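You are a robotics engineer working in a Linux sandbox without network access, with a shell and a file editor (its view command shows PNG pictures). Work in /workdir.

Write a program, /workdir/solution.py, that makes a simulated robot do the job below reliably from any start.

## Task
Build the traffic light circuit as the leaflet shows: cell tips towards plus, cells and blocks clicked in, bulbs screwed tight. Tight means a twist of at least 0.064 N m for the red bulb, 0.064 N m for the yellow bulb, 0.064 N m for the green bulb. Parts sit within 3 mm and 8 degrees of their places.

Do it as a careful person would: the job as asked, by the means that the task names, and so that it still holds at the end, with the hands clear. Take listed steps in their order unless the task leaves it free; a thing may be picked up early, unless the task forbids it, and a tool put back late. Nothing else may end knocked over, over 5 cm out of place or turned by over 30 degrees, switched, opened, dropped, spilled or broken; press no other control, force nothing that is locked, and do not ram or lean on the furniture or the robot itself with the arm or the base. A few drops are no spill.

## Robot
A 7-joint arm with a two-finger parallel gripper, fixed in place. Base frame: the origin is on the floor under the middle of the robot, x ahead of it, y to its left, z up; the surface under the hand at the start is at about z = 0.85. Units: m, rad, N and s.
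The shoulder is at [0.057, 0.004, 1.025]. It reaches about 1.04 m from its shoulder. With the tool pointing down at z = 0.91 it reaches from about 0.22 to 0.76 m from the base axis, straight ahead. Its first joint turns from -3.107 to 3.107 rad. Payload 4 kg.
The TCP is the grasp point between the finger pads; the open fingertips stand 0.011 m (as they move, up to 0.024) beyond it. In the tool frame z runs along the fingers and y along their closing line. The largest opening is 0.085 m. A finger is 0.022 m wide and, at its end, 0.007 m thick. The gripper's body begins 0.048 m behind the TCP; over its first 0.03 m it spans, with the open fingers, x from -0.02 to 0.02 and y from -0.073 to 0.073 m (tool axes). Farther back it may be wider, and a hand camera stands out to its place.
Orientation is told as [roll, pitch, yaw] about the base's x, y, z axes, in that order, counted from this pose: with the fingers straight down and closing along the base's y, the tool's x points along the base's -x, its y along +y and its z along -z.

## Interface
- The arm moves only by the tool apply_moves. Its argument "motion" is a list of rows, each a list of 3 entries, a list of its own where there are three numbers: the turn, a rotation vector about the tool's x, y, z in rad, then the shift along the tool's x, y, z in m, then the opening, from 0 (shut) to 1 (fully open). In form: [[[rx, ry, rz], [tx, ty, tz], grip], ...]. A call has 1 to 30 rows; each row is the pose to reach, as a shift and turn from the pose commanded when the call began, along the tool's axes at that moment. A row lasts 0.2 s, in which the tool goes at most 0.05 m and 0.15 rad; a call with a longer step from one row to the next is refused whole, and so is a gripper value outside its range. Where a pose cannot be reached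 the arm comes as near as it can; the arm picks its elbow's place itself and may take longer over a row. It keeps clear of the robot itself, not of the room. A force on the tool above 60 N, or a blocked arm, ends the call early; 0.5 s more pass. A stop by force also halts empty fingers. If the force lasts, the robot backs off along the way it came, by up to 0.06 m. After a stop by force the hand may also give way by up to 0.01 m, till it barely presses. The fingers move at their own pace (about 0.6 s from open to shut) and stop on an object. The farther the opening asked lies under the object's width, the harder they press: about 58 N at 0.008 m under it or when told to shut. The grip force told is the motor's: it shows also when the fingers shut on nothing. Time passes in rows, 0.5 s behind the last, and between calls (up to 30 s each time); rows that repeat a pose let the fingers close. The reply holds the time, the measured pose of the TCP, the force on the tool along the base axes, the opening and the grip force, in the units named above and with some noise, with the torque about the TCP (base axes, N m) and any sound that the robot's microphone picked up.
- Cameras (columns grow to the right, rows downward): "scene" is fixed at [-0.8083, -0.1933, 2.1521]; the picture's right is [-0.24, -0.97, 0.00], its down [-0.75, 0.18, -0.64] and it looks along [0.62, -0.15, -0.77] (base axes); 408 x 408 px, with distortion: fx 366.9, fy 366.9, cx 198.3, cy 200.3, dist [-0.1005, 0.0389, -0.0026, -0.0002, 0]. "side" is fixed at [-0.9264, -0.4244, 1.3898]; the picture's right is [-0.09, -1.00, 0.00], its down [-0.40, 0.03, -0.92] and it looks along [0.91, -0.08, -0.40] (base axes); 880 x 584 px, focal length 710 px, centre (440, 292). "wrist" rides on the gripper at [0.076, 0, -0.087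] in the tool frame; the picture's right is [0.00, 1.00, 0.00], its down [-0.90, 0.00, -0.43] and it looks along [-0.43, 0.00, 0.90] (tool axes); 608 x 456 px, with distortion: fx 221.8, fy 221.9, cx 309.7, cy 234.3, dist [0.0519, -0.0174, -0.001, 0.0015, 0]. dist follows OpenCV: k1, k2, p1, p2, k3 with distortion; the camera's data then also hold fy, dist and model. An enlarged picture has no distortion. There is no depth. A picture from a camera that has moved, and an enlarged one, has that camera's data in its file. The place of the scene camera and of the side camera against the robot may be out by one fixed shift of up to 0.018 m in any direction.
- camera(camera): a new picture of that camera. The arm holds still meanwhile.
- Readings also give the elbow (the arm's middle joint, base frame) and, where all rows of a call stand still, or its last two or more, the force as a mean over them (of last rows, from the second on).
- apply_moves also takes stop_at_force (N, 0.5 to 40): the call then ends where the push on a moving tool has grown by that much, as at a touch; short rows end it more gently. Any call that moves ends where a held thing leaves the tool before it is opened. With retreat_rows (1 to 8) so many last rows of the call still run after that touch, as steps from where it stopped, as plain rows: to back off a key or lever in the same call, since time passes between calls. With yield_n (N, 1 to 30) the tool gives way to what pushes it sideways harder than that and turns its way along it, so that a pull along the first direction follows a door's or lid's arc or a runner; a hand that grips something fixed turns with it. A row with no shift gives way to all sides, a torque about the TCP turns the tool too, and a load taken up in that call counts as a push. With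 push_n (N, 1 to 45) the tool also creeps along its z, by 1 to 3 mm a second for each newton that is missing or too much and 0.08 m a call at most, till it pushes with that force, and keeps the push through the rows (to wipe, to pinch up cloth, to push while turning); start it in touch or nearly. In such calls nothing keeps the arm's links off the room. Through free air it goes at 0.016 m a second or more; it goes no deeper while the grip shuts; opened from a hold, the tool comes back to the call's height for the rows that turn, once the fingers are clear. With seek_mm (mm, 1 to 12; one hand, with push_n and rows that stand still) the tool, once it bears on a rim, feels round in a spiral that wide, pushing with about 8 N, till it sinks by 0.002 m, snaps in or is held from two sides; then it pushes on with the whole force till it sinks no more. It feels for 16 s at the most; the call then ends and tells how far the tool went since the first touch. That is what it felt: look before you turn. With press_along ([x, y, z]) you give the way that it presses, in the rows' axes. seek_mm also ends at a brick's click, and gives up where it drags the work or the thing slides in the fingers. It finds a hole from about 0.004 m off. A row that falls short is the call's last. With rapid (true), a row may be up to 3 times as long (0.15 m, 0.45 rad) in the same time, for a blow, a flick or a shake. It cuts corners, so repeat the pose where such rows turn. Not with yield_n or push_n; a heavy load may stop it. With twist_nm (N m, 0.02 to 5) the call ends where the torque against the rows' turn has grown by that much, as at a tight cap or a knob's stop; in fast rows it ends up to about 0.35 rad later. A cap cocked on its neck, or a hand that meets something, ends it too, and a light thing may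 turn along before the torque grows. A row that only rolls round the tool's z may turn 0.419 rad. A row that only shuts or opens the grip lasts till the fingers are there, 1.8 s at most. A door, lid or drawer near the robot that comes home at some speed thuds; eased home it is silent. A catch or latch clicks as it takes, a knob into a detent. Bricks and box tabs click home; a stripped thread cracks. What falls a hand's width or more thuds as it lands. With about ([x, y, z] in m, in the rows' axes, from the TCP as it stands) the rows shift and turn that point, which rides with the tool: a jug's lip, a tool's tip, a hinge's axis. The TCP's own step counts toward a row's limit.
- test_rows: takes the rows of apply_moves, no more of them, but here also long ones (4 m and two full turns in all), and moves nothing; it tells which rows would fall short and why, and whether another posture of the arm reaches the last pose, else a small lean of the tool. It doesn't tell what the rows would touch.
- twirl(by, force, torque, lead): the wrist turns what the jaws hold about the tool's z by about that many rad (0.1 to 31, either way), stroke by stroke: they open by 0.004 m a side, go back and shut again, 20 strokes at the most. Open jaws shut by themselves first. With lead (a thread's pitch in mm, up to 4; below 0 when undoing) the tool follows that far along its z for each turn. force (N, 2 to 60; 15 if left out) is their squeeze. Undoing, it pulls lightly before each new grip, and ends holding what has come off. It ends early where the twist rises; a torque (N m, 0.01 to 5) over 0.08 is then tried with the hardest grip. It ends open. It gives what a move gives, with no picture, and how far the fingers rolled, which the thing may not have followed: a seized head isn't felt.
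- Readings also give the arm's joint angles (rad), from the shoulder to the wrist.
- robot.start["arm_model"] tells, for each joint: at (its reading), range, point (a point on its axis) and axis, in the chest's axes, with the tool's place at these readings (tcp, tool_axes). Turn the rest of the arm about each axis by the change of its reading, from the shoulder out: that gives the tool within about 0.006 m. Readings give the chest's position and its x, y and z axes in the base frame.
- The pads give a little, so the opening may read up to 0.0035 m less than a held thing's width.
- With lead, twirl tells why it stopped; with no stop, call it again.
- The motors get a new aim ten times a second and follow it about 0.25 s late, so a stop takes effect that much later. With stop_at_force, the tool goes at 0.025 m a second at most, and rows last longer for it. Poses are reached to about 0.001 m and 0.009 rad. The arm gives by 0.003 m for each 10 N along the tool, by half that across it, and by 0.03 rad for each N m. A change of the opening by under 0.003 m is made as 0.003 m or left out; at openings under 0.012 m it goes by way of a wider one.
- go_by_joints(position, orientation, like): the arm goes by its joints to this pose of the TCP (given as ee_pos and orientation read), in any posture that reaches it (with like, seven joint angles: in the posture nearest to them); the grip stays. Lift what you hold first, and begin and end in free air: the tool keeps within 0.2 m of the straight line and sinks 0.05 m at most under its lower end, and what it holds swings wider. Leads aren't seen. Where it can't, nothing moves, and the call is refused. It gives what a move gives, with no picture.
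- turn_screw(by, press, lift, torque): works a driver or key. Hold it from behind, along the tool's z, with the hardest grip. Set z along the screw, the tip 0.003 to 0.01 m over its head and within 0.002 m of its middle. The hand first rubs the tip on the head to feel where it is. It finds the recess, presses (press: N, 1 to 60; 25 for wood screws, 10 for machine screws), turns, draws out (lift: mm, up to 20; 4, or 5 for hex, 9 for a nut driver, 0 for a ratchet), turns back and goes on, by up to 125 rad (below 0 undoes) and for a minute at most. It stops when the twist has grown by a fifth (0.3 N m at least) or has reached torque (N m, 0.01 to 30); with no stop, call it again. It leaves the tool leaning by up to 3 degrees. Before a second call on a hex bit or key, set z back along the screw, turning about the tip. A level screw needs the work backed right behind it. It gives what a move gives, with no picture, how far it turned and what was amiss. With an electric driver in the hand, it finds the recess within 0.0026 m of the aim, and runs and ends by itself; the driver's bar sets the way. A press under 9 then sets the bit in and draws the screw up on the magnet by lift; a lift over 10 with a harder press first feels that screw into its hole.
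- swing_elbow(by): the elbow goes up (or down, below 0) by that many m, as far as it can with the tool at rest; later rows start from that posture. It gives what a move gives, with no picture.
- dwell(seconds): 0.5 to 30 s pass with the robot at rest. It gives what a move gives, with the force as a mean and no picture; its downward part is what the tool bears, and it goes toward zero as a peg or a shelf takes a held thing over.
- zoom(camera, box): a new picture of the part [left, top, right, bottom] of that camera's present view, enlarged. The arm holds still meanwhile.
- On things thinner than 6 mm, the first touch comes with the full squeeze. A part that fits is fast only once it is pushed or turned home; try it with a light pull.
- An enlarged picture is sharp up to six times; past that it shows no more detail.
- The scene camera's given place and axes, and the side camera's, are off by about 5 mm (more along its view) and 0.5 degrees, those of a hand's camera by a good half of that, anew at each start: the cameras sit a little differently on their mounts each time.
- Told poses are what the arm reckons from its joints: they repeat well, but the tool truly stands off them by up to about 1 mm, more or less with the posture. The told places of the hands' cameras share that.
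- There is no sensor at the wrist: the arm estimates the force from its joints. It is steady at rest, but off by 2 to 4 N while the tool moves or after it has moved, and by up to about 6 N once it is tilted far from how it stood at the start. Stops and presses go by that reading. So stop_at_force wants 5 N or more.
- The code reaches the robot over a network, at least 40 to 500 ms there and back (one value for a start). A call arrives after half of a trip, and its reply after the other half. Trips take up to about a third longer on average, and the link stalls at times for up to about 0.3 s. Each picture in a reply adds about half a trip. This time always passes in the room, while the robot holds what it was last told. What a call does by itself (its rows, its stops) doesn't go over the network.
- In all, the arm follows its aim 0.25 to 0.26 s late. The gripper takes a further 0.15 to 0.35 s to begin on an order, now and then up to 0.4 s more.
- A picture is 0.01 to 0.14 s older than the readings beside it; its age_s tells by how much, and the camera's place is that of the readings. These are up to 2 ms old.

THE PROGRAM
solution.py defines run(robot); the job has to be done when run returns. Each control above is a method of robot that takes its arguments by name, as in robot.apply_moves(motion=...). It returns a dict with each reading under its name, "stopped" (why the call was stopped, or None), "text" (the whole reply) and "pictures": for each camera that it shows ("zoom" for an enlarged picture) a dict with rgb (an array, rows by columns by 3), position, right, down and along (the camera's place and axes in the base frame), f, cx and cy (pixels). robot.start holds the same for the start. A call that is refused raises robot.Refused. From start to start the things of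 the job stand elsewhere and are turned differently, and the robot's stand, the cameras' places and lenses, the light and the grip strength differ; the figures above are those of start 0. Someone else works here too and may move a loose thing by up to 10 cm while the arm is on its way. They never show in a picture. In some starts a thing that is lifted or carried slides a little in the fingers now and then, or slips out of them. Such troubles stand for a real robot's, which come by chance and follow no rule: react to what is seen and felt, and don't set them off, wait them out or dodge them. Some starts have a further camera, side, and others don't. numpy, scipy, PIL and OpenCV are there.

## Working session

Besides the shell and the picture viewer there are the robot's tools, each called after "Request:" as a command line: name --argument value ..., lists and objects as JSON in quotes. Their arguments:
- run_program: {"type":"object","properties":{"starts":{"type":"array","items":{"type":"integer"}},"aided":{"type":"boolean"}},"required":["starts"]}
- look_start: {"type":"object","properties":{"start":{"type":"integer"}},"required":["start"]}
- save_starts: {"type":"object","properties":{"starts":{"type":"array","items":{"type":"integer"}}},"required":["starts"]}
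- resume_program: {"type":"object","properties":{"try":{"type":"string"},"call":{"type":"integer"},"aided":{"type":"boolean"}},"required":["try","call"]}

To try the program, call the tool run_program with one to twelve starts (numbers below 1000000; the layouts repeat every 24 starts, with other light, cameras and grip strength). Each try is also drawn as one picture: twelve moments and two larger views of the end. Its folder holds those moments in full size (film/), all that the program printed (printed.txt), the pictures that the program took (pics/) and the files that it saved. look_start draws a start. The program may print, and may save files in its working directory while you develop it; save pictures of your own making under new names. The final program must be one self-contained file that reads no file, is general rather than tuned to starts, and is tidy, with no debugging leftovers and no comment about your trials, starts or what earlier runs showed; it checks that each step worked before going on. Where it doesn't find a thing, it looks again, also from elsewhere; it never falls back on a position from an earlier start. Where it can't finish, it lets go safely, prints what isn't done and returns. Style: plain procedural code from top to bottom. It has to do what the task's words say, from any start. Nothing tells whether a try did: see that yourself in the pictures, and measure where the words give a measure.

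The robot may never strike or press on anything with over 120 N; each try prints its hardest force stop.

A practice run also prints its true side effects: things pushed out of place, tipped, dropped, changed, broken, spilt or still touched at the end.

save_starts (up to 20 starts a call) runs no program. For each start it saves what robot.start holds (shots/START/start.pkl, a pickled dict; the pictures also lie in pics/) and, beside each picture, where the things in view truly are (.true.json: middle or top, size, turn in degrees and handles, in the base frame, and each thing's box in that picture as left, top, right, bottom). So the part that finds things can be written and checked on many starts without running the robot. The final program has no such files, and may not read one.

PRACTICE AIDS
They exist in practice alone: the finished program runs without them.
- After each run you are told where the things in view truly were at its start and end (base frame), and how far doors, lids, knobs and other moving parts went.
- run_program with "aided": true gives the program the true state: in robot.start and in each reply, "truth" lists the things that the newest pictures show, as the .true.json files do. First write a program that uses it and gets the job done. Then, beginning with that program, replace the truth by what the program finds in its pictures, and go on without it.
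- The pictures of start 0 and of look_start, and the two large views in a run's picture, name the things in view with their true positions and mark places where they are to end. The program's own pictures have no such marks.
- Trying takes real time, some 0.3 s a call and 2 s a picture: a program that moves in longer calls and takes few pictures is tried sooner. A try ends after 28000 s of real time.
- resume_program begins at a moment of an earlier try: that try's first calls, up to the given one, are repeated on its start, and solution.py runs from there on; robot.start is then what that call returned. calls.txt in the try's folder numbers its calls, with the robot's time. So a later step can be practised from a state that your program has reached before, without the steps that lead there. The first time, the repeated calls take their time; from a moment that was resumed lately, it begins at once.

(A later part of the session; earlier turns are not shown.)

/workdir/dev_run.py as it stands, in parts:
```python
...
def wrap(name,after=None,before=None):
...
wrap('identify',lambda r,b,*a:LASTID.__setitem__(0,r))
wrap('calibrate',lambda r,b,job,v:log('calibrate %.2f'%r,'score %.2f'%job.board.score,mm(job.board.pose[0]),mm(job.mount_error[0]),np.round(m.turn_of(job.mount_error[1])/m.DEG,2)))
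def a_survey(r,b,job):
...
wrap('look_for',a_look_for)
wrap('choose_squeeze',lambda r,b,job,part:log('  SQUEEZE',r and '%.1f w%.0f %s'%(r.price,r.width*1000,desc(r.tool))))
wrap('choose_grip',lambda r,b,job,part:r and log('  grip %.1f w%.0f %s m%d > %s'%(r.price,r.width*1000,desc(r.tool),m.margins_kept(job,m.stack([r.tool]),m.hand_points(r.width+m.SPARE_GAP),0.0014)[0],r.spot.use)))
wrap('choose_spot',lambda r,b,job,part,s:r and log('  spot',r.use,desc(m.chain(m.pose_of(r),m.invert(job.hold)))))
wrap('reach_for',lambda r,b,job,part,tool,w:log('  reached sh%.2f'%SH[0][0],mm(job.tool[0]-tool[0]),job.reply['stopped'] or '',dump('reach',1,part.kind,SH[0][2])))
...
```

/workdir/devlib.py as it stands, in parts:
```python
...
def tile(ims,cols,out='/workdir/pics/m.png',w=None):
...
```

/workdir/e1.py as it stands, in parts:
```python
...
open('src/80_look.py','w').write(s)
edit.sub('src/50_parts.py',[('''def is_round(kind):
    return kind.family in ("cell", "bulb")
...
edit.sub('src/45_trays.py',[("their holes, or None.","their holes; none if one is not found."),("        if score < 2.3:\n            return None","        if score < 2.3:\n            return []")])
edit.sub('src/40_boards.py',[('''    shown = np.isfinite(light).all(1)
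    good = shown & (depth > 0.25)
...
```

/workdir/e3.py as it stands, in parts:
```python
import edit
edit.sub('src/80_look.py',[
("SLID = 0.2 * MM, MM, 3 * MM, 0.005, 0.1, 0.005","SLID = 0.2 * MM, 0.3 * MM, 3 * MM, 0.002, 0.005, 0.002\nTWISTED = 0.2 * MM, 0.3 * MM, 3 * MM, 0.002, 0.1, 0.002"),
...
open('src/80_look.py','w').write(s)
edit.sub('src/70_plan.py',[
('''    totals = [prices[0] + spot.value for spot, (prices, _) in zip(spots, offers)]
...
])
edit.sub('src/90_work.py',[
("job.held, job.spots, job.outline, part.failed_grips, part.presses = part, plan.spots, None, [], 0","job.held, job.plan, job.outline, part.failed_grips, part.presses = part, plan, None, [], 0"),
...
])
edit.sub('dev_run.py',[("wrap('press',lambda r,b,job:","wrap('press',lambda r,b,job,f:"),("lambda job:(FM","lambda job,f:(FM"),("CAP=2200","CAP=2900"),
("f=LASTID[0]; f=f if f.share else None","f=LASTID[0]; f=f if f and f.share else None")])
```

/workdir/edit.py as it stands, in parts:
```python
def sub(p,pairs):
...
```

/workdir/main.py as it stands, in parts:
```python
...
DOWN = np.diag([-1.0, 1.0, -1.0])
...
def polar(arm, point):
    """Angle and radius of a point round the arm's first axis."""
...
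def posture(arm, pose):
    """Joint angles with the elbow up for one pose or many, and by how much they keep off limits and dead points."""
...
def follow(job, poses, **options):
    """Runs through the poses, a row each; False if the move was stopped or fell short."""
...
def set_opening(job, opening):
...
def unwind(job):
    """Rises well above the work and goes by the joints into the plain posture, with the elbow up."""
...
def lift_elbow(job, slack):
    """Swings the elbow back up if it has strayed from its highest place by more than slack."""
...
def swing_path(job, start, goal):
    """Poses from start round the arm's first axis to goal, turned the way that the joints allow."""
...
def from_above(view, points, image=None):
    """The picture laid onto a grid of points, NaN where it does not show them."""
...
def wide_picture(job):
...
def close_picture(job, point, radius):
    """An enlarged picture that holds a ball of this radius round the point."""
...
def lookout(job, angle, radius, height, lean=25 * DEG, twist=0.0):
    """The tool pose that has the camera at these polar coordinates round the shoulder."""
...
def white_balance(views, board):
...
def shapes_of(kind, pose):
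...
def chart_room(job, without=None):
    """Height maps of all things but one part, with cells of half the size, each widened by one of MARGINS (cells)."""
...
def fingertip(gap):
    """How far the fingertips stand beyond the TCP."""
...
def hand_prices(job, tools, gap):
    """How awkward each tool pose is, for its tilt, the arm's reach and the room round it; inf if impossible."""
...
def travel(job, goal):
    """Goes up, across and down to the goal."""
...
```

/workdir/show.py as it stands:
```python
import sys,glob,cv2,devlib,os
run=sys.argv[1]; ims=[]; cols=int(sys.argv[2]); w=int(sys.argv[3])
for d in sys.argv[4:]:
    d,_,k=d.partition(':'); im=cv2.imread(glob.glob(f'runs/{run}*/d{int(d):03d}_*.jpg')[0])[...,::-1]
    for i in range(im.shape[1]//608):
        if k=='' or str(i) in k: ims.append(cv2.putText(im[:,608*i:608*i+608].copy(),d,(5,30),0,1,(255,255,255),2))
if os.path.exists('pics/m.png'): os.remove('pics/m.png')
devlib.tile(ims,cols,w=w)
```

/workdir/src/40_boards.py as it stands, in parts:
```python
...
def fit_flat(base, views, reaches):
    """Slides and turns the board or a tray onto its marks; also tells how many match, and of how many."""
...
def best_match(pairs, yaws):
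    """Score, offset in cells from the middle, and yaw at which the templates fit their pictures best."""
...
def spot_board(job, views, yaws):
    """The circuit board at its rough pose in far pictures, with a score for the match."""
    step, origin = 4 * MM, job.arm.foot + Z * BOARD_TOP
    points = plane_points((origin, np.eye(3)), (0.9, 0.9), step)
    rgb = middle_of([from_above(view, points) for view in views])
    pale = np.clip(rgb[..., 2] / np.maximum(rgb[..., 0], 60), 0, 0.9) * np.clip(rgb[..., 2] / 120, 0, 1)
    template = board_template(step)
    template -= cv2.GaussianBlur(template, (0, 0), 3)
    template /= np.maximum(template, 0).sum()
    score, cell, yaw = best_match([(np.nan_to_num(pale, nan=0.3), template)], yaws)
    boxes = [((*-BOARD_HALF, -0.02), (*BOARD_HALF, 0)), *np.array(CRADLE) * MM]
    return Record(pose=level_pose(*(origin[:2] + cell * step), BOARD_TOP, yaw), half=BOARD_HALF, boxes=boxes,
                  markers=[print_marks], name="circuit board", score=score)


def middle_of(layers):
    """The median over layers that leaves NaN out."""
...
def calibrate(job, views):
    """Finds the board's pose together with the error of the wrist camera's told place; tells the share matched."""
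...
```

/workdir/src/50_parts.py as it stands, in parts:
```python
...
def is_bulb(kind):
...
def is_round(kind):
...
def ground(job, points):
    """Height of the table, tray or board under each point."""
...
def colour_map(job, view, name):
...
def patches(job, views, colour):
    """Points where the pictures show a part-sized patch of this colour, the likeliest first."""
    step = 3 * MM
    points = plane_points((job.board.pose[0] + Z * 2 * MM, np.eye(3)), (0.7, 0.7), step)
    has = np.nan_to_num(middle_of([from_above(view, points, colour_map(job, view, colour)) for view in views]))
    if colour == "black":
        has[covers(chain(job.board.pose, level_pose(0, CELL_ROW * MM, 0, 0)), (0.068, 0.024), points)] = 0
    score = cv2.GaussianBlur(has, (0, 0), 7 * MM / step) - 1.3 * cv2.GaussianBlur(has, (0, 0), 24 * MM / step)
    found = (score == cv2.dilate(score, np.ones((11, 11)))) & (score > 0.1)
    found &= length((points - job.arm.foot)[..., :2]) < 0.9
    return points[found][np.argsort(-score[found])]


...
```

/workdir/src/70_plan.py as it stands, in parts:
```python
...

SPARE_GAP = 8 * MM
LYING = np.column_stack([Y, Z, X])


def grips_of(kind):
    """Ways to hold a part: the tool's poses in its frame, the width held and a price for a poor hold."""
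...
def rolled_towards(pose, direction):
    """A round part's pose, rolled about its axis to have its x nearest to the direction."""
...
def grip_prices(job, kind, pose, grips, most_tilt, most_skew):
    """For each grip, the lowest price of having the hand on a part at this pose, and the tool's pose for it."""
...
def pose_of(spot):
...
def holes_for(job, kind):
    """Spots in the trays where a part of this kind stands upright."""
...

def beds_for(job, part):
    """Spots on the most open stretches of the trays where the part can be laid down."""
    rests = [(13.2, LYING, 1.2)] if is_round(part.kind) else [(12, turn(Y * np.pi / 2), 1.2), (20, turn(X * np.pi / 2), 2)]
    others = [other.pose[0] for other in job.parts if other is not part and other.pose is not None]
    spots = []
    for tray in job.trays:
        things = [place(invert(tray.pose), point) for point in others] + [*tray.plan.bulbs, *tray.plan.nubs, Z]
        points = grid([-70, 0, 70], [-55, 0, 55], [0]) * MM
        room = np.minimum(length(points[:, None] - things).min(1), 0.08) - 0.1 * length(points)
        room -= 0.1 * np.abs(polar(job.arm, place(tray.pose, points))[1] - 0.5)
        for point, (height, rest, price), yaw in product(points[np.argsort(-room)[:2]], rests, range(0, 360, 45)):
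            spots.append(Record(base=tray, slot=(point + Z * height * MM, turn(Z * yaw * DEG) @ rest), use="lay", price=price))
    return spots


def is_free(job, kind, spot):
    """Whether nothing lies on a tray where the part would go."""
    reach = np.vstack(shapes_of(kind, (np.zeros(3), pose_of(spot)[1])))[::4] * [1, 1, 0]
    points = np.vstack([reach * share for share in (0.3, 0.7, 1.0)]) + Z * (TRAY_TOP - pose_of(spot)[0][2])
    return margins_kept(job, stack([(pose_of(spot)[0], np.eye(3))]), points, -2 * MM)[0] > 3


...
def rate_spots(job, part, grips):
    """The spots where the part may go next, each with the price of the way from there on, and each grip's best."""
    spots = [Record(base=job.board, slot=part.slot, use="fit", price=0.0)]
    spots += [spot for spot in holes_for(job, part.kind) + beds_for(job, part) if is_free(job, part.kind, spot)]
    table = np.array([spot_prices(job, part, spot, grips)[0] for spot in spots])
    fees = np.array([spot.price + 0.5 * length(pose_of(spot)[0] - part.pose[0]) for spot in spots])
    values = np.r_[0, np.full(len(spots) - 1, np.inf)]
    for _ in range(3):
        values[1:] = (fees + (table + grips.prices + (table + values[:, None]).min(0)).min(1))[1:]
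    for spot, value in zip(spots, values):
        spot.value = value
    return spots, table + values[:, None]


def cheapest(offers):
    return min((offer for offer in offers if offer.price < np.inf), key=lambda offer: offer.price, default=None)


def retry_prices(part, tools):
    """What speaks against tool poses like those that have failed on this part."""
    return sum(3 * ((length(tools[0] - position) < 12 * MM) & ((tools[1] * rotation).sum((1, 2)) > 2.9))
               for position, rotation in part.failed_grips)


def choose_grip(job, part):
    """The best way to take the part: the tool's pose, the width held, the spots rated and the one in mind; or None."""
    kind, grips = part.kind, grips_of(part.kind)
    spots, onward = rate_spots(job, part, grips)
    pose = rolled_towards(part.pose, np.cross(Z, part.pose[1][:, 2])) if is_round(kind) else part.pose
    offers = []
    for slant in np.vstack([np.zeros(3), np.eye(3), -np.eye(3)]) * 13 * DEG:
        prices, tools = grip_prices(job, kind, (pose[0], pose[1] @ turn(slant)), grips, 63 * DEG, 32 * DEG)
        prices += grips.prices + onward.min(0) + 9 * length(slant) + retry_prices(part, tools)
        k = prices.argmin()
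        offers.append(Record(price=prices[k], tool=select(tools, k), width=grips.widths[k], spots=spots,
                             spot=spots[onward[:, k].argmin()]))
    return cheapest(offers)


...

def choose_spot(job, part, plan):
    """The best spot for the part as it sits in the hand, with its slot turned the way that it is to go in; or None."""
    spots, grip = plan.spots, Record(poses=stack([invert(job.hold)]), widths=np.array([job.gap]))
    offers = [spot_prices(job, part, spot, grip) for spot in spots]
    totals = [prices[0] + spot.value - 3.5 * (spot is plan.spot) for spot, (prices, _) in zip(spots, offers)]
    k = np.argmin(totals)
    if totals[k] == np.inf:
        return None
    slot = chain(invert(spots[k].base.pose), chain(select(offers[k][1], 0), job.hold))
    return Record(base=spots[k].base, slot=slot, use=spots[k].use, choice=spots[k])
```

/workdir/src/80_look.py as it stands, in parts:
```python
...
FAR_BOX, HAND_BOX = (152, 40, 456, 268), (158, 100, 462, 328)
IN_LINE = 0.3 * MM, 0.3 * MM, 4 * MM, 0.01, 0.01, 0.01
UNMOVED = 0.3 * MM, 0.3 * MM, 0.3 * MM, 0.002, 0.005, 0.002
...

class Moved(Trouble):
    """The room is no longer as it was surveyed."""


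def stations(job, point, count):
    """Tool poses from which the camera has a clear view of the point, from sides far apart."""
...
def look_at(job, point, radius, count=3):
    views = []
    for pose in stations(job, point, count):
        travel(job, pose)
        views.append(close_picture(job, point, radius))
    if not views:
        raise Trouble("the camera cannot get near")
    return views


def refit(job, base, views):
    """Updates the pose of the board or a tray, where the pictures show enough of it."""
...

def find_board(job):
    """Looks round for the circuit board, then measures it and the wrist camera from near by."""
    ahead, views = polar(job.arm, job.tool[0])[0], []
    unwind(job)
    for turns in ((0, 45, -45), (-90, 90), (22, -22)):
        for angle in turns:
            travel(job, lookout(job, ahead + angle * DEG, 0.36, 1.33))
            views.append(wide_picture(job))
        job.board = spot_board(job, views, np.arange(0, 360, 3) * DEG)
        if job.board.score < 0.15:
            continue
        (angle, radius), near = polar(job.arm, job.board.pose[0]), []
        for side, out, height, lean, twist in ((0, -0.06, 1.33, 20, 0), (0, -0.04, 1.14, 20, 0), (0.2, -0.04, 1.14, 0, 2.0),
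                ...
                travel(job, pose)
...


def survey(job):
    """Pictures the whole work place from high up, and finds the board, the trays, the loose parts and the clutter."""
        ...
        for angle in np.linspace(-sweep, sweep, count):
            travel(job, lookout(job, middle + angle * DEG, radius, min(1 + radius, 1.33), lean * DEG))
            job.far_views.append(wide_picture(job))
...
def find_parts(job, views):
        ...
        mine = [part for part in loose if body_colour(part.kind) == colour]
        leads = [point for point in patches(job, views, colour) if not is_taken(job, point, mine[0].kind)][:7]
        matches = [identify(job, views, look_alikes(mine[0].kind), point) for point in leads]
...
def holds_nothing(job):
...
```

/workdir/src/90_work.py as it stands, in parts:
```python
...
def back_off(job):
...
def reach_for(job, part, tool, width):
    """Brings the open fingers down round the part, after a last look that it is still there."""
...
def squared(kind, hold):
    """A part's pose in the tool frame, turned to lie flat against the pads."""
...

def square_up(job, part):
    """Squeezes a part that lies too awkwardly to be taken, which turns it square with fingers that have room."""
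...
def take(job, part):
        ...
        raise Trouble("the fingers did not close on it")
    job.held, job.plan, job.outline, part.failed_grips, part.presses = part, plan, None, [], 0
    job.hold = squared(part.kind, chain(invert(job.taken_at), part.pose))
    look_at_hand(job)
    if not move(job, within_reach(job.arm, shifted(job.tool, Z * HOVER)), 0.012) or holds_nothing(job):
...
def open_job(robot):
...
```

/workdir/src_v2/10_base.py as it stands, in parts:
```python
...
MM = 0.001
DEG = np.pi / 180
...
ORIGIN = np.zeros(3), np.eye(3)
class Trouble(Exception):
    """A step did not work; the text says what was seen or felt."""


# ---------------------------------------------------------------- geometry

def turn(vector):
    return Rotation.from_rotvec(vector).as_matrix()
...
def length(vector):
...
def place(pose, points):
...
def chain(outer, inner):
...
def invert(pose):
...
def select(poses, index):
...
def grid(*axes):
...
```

View /workdir/pics/m.png

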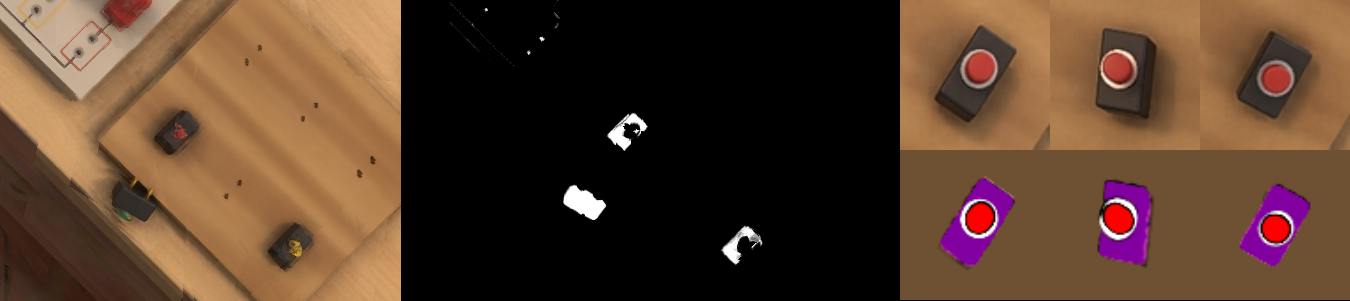

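```bash
cd /workdir; ls runs/023_start16 | grep -E "d05[3-8].*jpg" | tr '\n' ' '; python3 show.py 023_start16 4 330 053:0 054 055:0 056 057:0 058 069:0 070
```

```text
d053_look.jpg d054_reach.jpg d055_look.jpg d056_reach.jpg d057_look.jpg d058_reach.jpg 
```

View /workdir/pics/m.png

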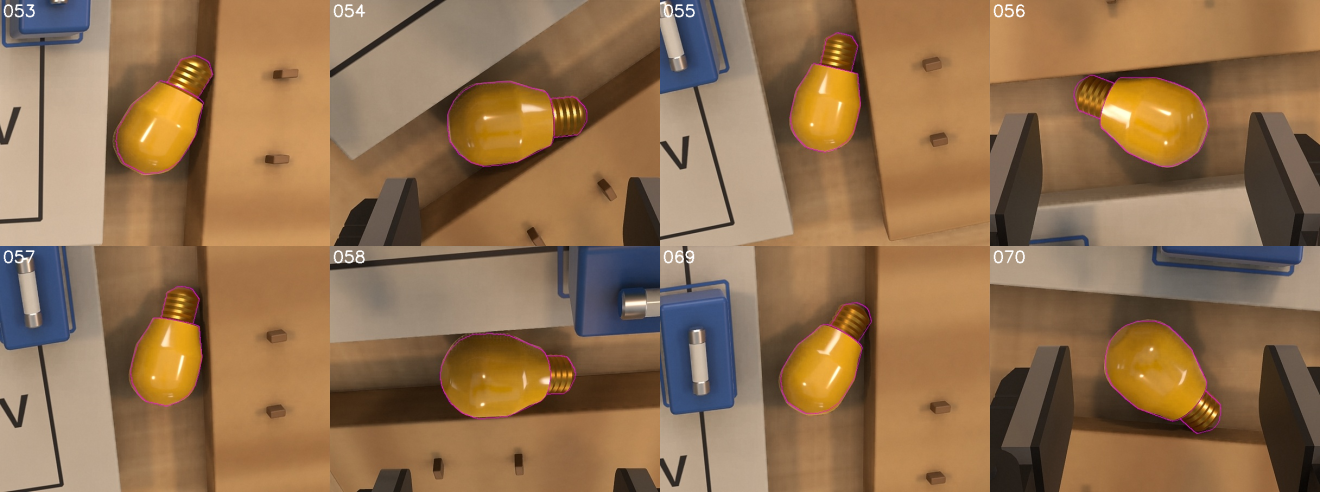

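```bash
cd /workdir; cat > e4.py <<'E'
import edit
edit.sub('src/70_plan.py',[
(("def beds_for(job, part):","    others = ["),'''def beds_for(job, part, rests):
    """Free spots on the most open stretches of the trays for the part in these rests: (rotation, price) pairs."""
    corners = np.vstack(shapes_of(part.kind, ORIGIN))
'''),
(("        for point, (height, rest, price), yaw","def is_free"),'''        for point, (rest, price), yaw in product(points[np.argsort(-room)[:2]], rests, range(0, 360, 45)):
            slot = point - Z * (corners @ rest[2]).min(), turn(Z * yaw * DEG) @ rest
            spots.append(Record(base=tray, slot=slot, use="lay", price=price, value=0.0))
    return [spot for spot in spots if is_free(job, part.kind, spot)]


'''),
('''    spots += [spot for spot in holes_for(job, part.kind) + beds_for(job, part) if is_free(job, part.kind, spot)]
''','''    spots += [spot for spot in holes_for(job, part.kind) if is_free(job, part.kind, spot)]
    spots += beds_for(job, part, [(LYING, 1.2)] if is_round(part.kind) else [(turn(Y * np.pi / 2), 1.2), (turn(X * np.pi / 2), 2)])
'''),
(("def cheapest(offers):","def retry_prices"),""),
(("def choose_grip(job, part):","def choose_spot"),'''def square_grips(job, part):
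    """Plans for taking the part square between the pads: price, tool's pose, width, the spots rated and the one in mind."""
    kind, grips = part.kind, grips_of(part.kind)
    spots, onward = rate_spots(job, part, grips)
    pose = rolled_towards(part.pose, np.cross(Z, part.pose[1][:, 2])) if is_round(kind) else part.pose
    for slant in np.vstack([np.zeros(3), np.eye(3), -np.eye(3)]) * 13 * DEG:
        prices, tools = grip_prices(job, kind, (pose[0], pose[1] @ turn(slant)), grips, 63 * DEG, 32 * DEG)
        prices += grips.prices + onward.min(0) + 9 * length(slant) + retry_prices(part, tools)
        k = prices.argmin()
        yield Record(price=prices[k], tool=select(tools, k), width=grips.widths[k], spots=spots,
                     spot=spots[onward[:, k].argmin()], square=True)


def oblique_grips(job, part):
    """Plans for pinching the part from whatever side has room, to carry it as it lies onto open ground."""
    points, spots = np.vstack(shapes_of(part.kind, part.pose)) - part.pose[0], beds_for(job, part, [(part.pose[1], 0)])
    for yaw, tilt in product(range(0, 360, 10), (0, -25, 25)):
        axes = turn(Z * yaw * DEG) @ DOWN @ turn(Y * tilt * DEG)
        local = points @ axes
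        ends = local[[local[:, 1].argmin(), local[:, 1].argmax()]]
        width = ends[1, 1] - ends[0, 1]
        shifts = grid(np.arange(-14, 15, 3.5), [0], (9, 6.5, 4)) * MM + [0, ends[:, 1].mean(), -fingertip(width)]
        tools = place((part.pose[0], axes), shifts), np.tile(axes, (len(shifts), 1, 1))
        prices = hand_prices(job, tools, width + SPARE_GAP) + retry_prices(part, tools) + 150 * (shifts[0, 2] - shifts[:, 2])
        prices += OBLIQUE_PRICE + 400 * np.maximum(np.abs(shifts[:, :1] - ends[:, 0]).max(1) - 5 * MM, 0)
        yield Record(price=prices.min(), tool=select(tools, prices.argmin()), width=width, spots=spots, spot=None, square=False)


def choose_grip(job, part):
    plans = list(square_grips(job, part))
    if min(plan.price for plan in plans) > OBLIQUE_PRICE:
        plans += [plan for plan in oblique_grips(job, part) if plan.spots]
    best = min(plans, key=lambda plan: plan.price)
    if best.price == np.inf:
        raise Moved("there is no room for the hand to take it")
    return best


'''),
("SPARE_GAP = 8 * MM\n","SPARE_GAP = 8 * MM\nOBLIQUE_PRICE = 9\n"),
])
edit.sub('src/80_look.py',[('''class Moved(Trouble):
    """The room is no longer as it was surveyed."""


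''',''),
(("def find_board(job):","def survey"),'''def go_to_look(job, pose):
    """Goes to a pose for a picture, or as near to it as the arm gets."""
    try:
        travel(job, pose)
    except Trouble:
        if job.reply["stopped"]:
            raise


def find_board(job):
    """Looks round for the circuit board, then measures it and the wrist camera from near by."""
    ahead, views = polar(job.arm, job.tool[0])[0], []
    unwind(job)
    for turns in ((0, 45, -45), (-90, 90), (22, -22), (-67, 67)):
        for angle in turns:
            go_to_look(job, lookout(job, np.clip(ahead + angle * DEG, *SWEEP), 0.36, 1.33))
            views.append(wide_picture(job))
        job.board = spot_board(job, views, np.arange(0, 360, 3) * DEG)
        (angle, radius), near = polar(job.arm, job.board.pose[0]), []
        for side, out, height, lean, twist in ((0, -0.06, 1.33, 20, 0), (0, -0.04, 1.14, 20, 0), (0.2, -0.04, 1.14, 0, 2.0),
                                               (0, 0.12, 1.14, -10, 0), (-0.2, -0.04, 1.14, 0, -2.0)):
            pose = lookout(job, angle + side, np.clip(radius + out, 0.28, 0.72), height, lean * DEG, twist)
            if near and posture(job.arm, pose)[1] < 0:
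                continue
            go_to_look(job, pose)
            near.append(close_picture(job, job.board.pose[0], 0.11))
            if fit_flat(job.board, near[:1], np.array([10, 7, 5, 3, 2]) * MM)[1] < 100:
                break
        if len(near) > 1 and calibrate(job, near) > 0.4:
            job.balance = white_balance(near, job.board)
            return
        job.mount_error = ORIGIN
    raise Trouble("the circuit board was not found")


'''),
("            travel(job, lookout(job, middle + angle * DEG, radius,","            go_to_look(job, lookout(job, np.clip(middle + angle * DEG, *SWEEP), radius,"),
("IN_LINE = ","SWEEP = -150 * DEG, 150 * DEG\nIN_LINE = "),
("        travel(job, pose)\n        views.append(close_picture(job, point, radius))","        go_to_look(job, pose)\n        views.append(close_picture(job, point, radius))"),
("mine[0].kind)][:7]","mine[0].kind)][:8]"),
])
edit.sub('src/10_base.py',[('''the text says what was seen or felt."""
''','''the text says what was seen or felt."""


class Moved(Trouble):
    """The room may no longer be as it was surveyed."""
''')])
edit.sub('src/40_boards.py',[("with a score for the match.",""),("in far pictures, ","in far pictures."),("    score, cell, yaw = best_match([(np.nan","    _, cell, yaw = best_match([(np.nan"),(', name="circuit board", score=score)',', name="circuit board")')])
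edit.sub('src/50_parts.py',[(("    has = np.nan_to_num(middle_of([from_above(view, points, colour_map(job, view, colour))",'    if colour == "black":'),
'''    layers = [from_above(view, points, colour_map(job, view, colour)) for view in views]
    has = np.nan_to_num(middle_of(layers))
'''),
("    found &= length((points - job.arm.foot)[..., :2]) < 0.9\n","    found &= (np.abs(polar(job.arm, points)[1] - 0.57) < 0.33) & (np.isfinite(layers).sum(0) > 1)\n"),
])
edit.sub('src/90_work.py',[
(("def square_up(job, part):","    job.held, job.plan"),'''def close_on(job, part, width):
    """Shuts the fingers: hard on a block or a cell, but on a bulb only till they hold."""
    set_opening(job, width - 3.5 * MM if is_bulb(part.kind) else 0)
    while job.reply["grip_force"] < 9 and job.opening > 24 * MM:
        set_opening(job, job.opening - 3 * MM)


def take(job, part):
    chart_room(job, part)
    plan = choose_grip(job, part)
    if plan.square and plan.spot.use == "stand":
        chart_room(job)
        refit(job, plan.spot.base, look_at(job, pose_of(plan.spot)[0], 0.1, 2))
    reach_for(job, part, plan.tool, plan.width)
    job.taken_at = job.tool
    close_on(job, part, plan.width)
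    if holds_nothing(job) or (plan.square and abs(job.gap - plan.width) > 4.5 * MM):
        set_opening(job, plan.width + SPARE_GAP)
        back_off(job)
        raise Trouble("the fingers did not close on it")
'''),
("    job.hold = squared(part.kind, chain(invert(job.taken_at), part.pose))\n","    job.hold = chain(invert(job.taken_at), part.pose)\n    if plan.square:\n        job.hold = squared(part.kind, job.hold)\n"),
])
edit.sub('dev_run.py',[(("wrap('choose_squeeze'","wrap('choose_grip'"),""),("r.spot.use)))\nwrap('choose_spot'","r.spot.use if r.square else 'OBLIQUE')))\nwrap('choose_spot'"),("'score %.2f'%job.board.score,","")])
E
python3 e4.py; python3 build.py; python3 t_sv.py black runs/023_start16/sv2; python3 t_room2.py 023_start16 sv1:d053 sv1:d055 sv1:d057 sv1:d069; python3 t_room2.py 021_start0 sv2:d064
cat > solution.py <<'E'
import sys; sys.path.insert(0,'/workdir')
import numpy as np, main as m
def run(robot):
    job=m.open_job(robot); m.unwind(job); out=[]
    for r,lean,h in((.36,25,1.33),(.3,12,1.3),(.5,15,1.33),(.45,0,1.2)):
        m.travel(job,m.lookout(job,0,r,h,lean*m.DEG))
        for sgn in(1,-1):
            for a in range(30,151,15):
                ok=m.follow(job,m.swing_path(job,job.tool,m.lookout(job,sgn*a*m.DEG,r,h,lean*m.DEG))); 
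                if not ok: break
                m.lift_elbow(job,.03)
            print(r,h,sgn*a,ok,'%.0f'%(m.polar(job.arm,job.tool[0])[0]/m.DEG),np.round(job.reply['joint angles'],1)[:3],job.reply['stopped'])
            m.travel(job,m.lookout(job,0,r,h,lean*m.DEG))
        if r==.5: break
E
```

```text
black [ 0.512 -0.118] 5 green button block [ 0.515 -0.119  0.863] tilt108 sh0.80 v918
black [ 0.632 -0.397] 3 yellow button block [ 0.631 -0.401  0.862] tilt154 sh0.45 v172
black [ 0.548 -0.184] 2 red button block [ 0.556 -0.188  0.878] tilt1 sh0.79 v705
black [ 0.662 -0.07 ] 5 yellow button block [ 0.67  -0.075  0.877] tilt1 sh0.61 v612
black [ 0.572 -0.466] 2 red button block [ 0.58  -0.466  0.856] tilt86 sh0.10 v-253
black [ 0.311 -0.82 ] 0 0.0
black [ 0.449 -0.37 ] 4 yellow button block [ 0.448 -0.362  0.879] tilt45 sh0.13 v-68
sv1:d053 ('12.0 w44 +0/0 m3', array([ 0.,  6., 13.]), 'spare 0.66')
sv1:d055 ('11.1 w43 +25/0 m3', array([ 0.,  6., 18.]), 'spare 0.71')
sv1:d057 ('12.7 w44 +0/0 m3', array([ 4.,  6., 18.]), 'spare 0.70')
sv1:d069 ('29.7 w40 +25/0 m1', array([-14.,  -4.,  18.]), 'spare 0.63')
sv2:d064 ('10.2 w42 +0/0 m4', array([-3.,  5., 13.]), 'spare 0.70')
```

Request:
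run_program --starts '[7]' --aided true

```text
start 7: the program ran to its end; ended at 146 s after 91 calls; force stops 0; side effects: none; picture: runs/024_start7/film.png
truly, at the start (base frame, m): circuit board middle [0.279, -0.306, 0.871], turned 47.0 degrees; round cell middle [-0.054, -0.517, 0.881], turned -145.0 degrees; round cell middle [0.172, -0.583, 0.881], turned -3.0 degrees; fuse block middle [0.001, -0.537, 0.875], turned -134.0 degrees; red bulb holder middle [0.67, -0.055, 0.866], turned 45.0 degrees; yellow bulb holder middle [0.388, -0.03, 0.865], turned 132.0 degrees; green bulb holder middle [0.605, -0.081, 0.879], turned -135.0 degrees; red bulb middle [0.02, -0.398, 0.864], turned 81.0 degrees; yellow bulb middle [0.195, -0.503, 0.877], turned -134.0 degrees; green bulb middle [0.083, -0.617, 0.877], turned -134.0 degrees; red button block middle [0.351, -0.155, 0.862], turned -134.0 degrees; yellow button block middle [0.562, 0.106, 0.862], turned 81.0 degrees; green button block middle [0.636, -0.266, 0.862], turned -53.0 degrees; bulb board middle [0.096, -0.518, 0.862], turned -134.0 degrees; clock box middle [0.276, -0.686, 0.89], turned -143.0 degrees
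truly, at the end (base frame, m): circuit board middle [0.279, -0.306, 0.871], turned 47.0 degrees; round cell middle [-0.054, -0.517, 0.881], turned -145.0 degrees; round cell middle [0.172, -0.583, 0.881], turned -3.0 degrees; fuse block middle [0.001, -0.537, 0.875], turned -134.0 degrees; red bulb holder middle [0.67, -0.055, 0.866], turned 45.0 degrees; yellow bulb holder middle [0.388, -0.03, 0.865], turned 132.0 degrees; green bulb holder middle [0.605, -0.081, 0.879], turned -135.0 degrees; red bulb middle [0.02, -0.398, 0.864], turned 81.0 degrees; yellow bulb middle [0.195, -0.503, 0.877], turned -134.0 degrees; green bulb middle [0.083, -0.617, 0.877], turned -134.0 degrees; red button block middle [0.351, -0.155, 0.862], turned -134.0 degrees; yellow button block middle [0.562, 0.106, 0.862], turned 81.0 degrees; green button block middle [0.636, -0.266, 0.862], turned -53.0 degrees; plug block board middle [0.509, -0.099, 0.859], turned -135.0 degrees
0.36 1.33 90 False 75 [ 0.9 -0.3 -0.3] None
0.36 1.33 -150 True -150 [-2.2 -0.3  0.3] None
0.3 1.3 75 False 70 [ 0.6 -0.3 -0.3] None
0.3 1.3 -150 True -150 [-0.7 -0.7  0.6] None
0.5 1.33 150 False 137 [ 1.7  0.7 -1.8] None
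0.5 1.33 -150 True -150 [-2.4  0.2  0.3] None
```

```bash
cd /workdir && ls && wc -l src/*
```

```text
__pycache__
build.py
chk.sh
data
dev_run.py
devlib.py
e1.py
e2.py
e3.py
e4.py
edit.py
lg.sh
lib.py
main.py
mkdev.sh
mont.py
pics
runs
shots
show.py
solution.py
src
src_v1
src_v2
start0
t1.py
t_b.py
t_board.py
t_col.py
t_dims.py
t_find.py
t_first.py
t_fit.py
t_hand.py
t_map.py
t_parts.py
t_plan.py
t_room.py
t_room2.py
t_same.py
t_sv.py
tr.py
  101 src/10_base.py
  135 src/20_arm.py
   88 src/30_pictures.py
   39 src/35_colours.py
  170 src/40_boards.py
   77 src/45_trays.py
  266 src/50_parts.py
   99 src/60_room.py
  109 src/65_space.py
  156 src/70_plan.py
  292 src/80_look.py
  285 src/90_work.py
 1817 total
```

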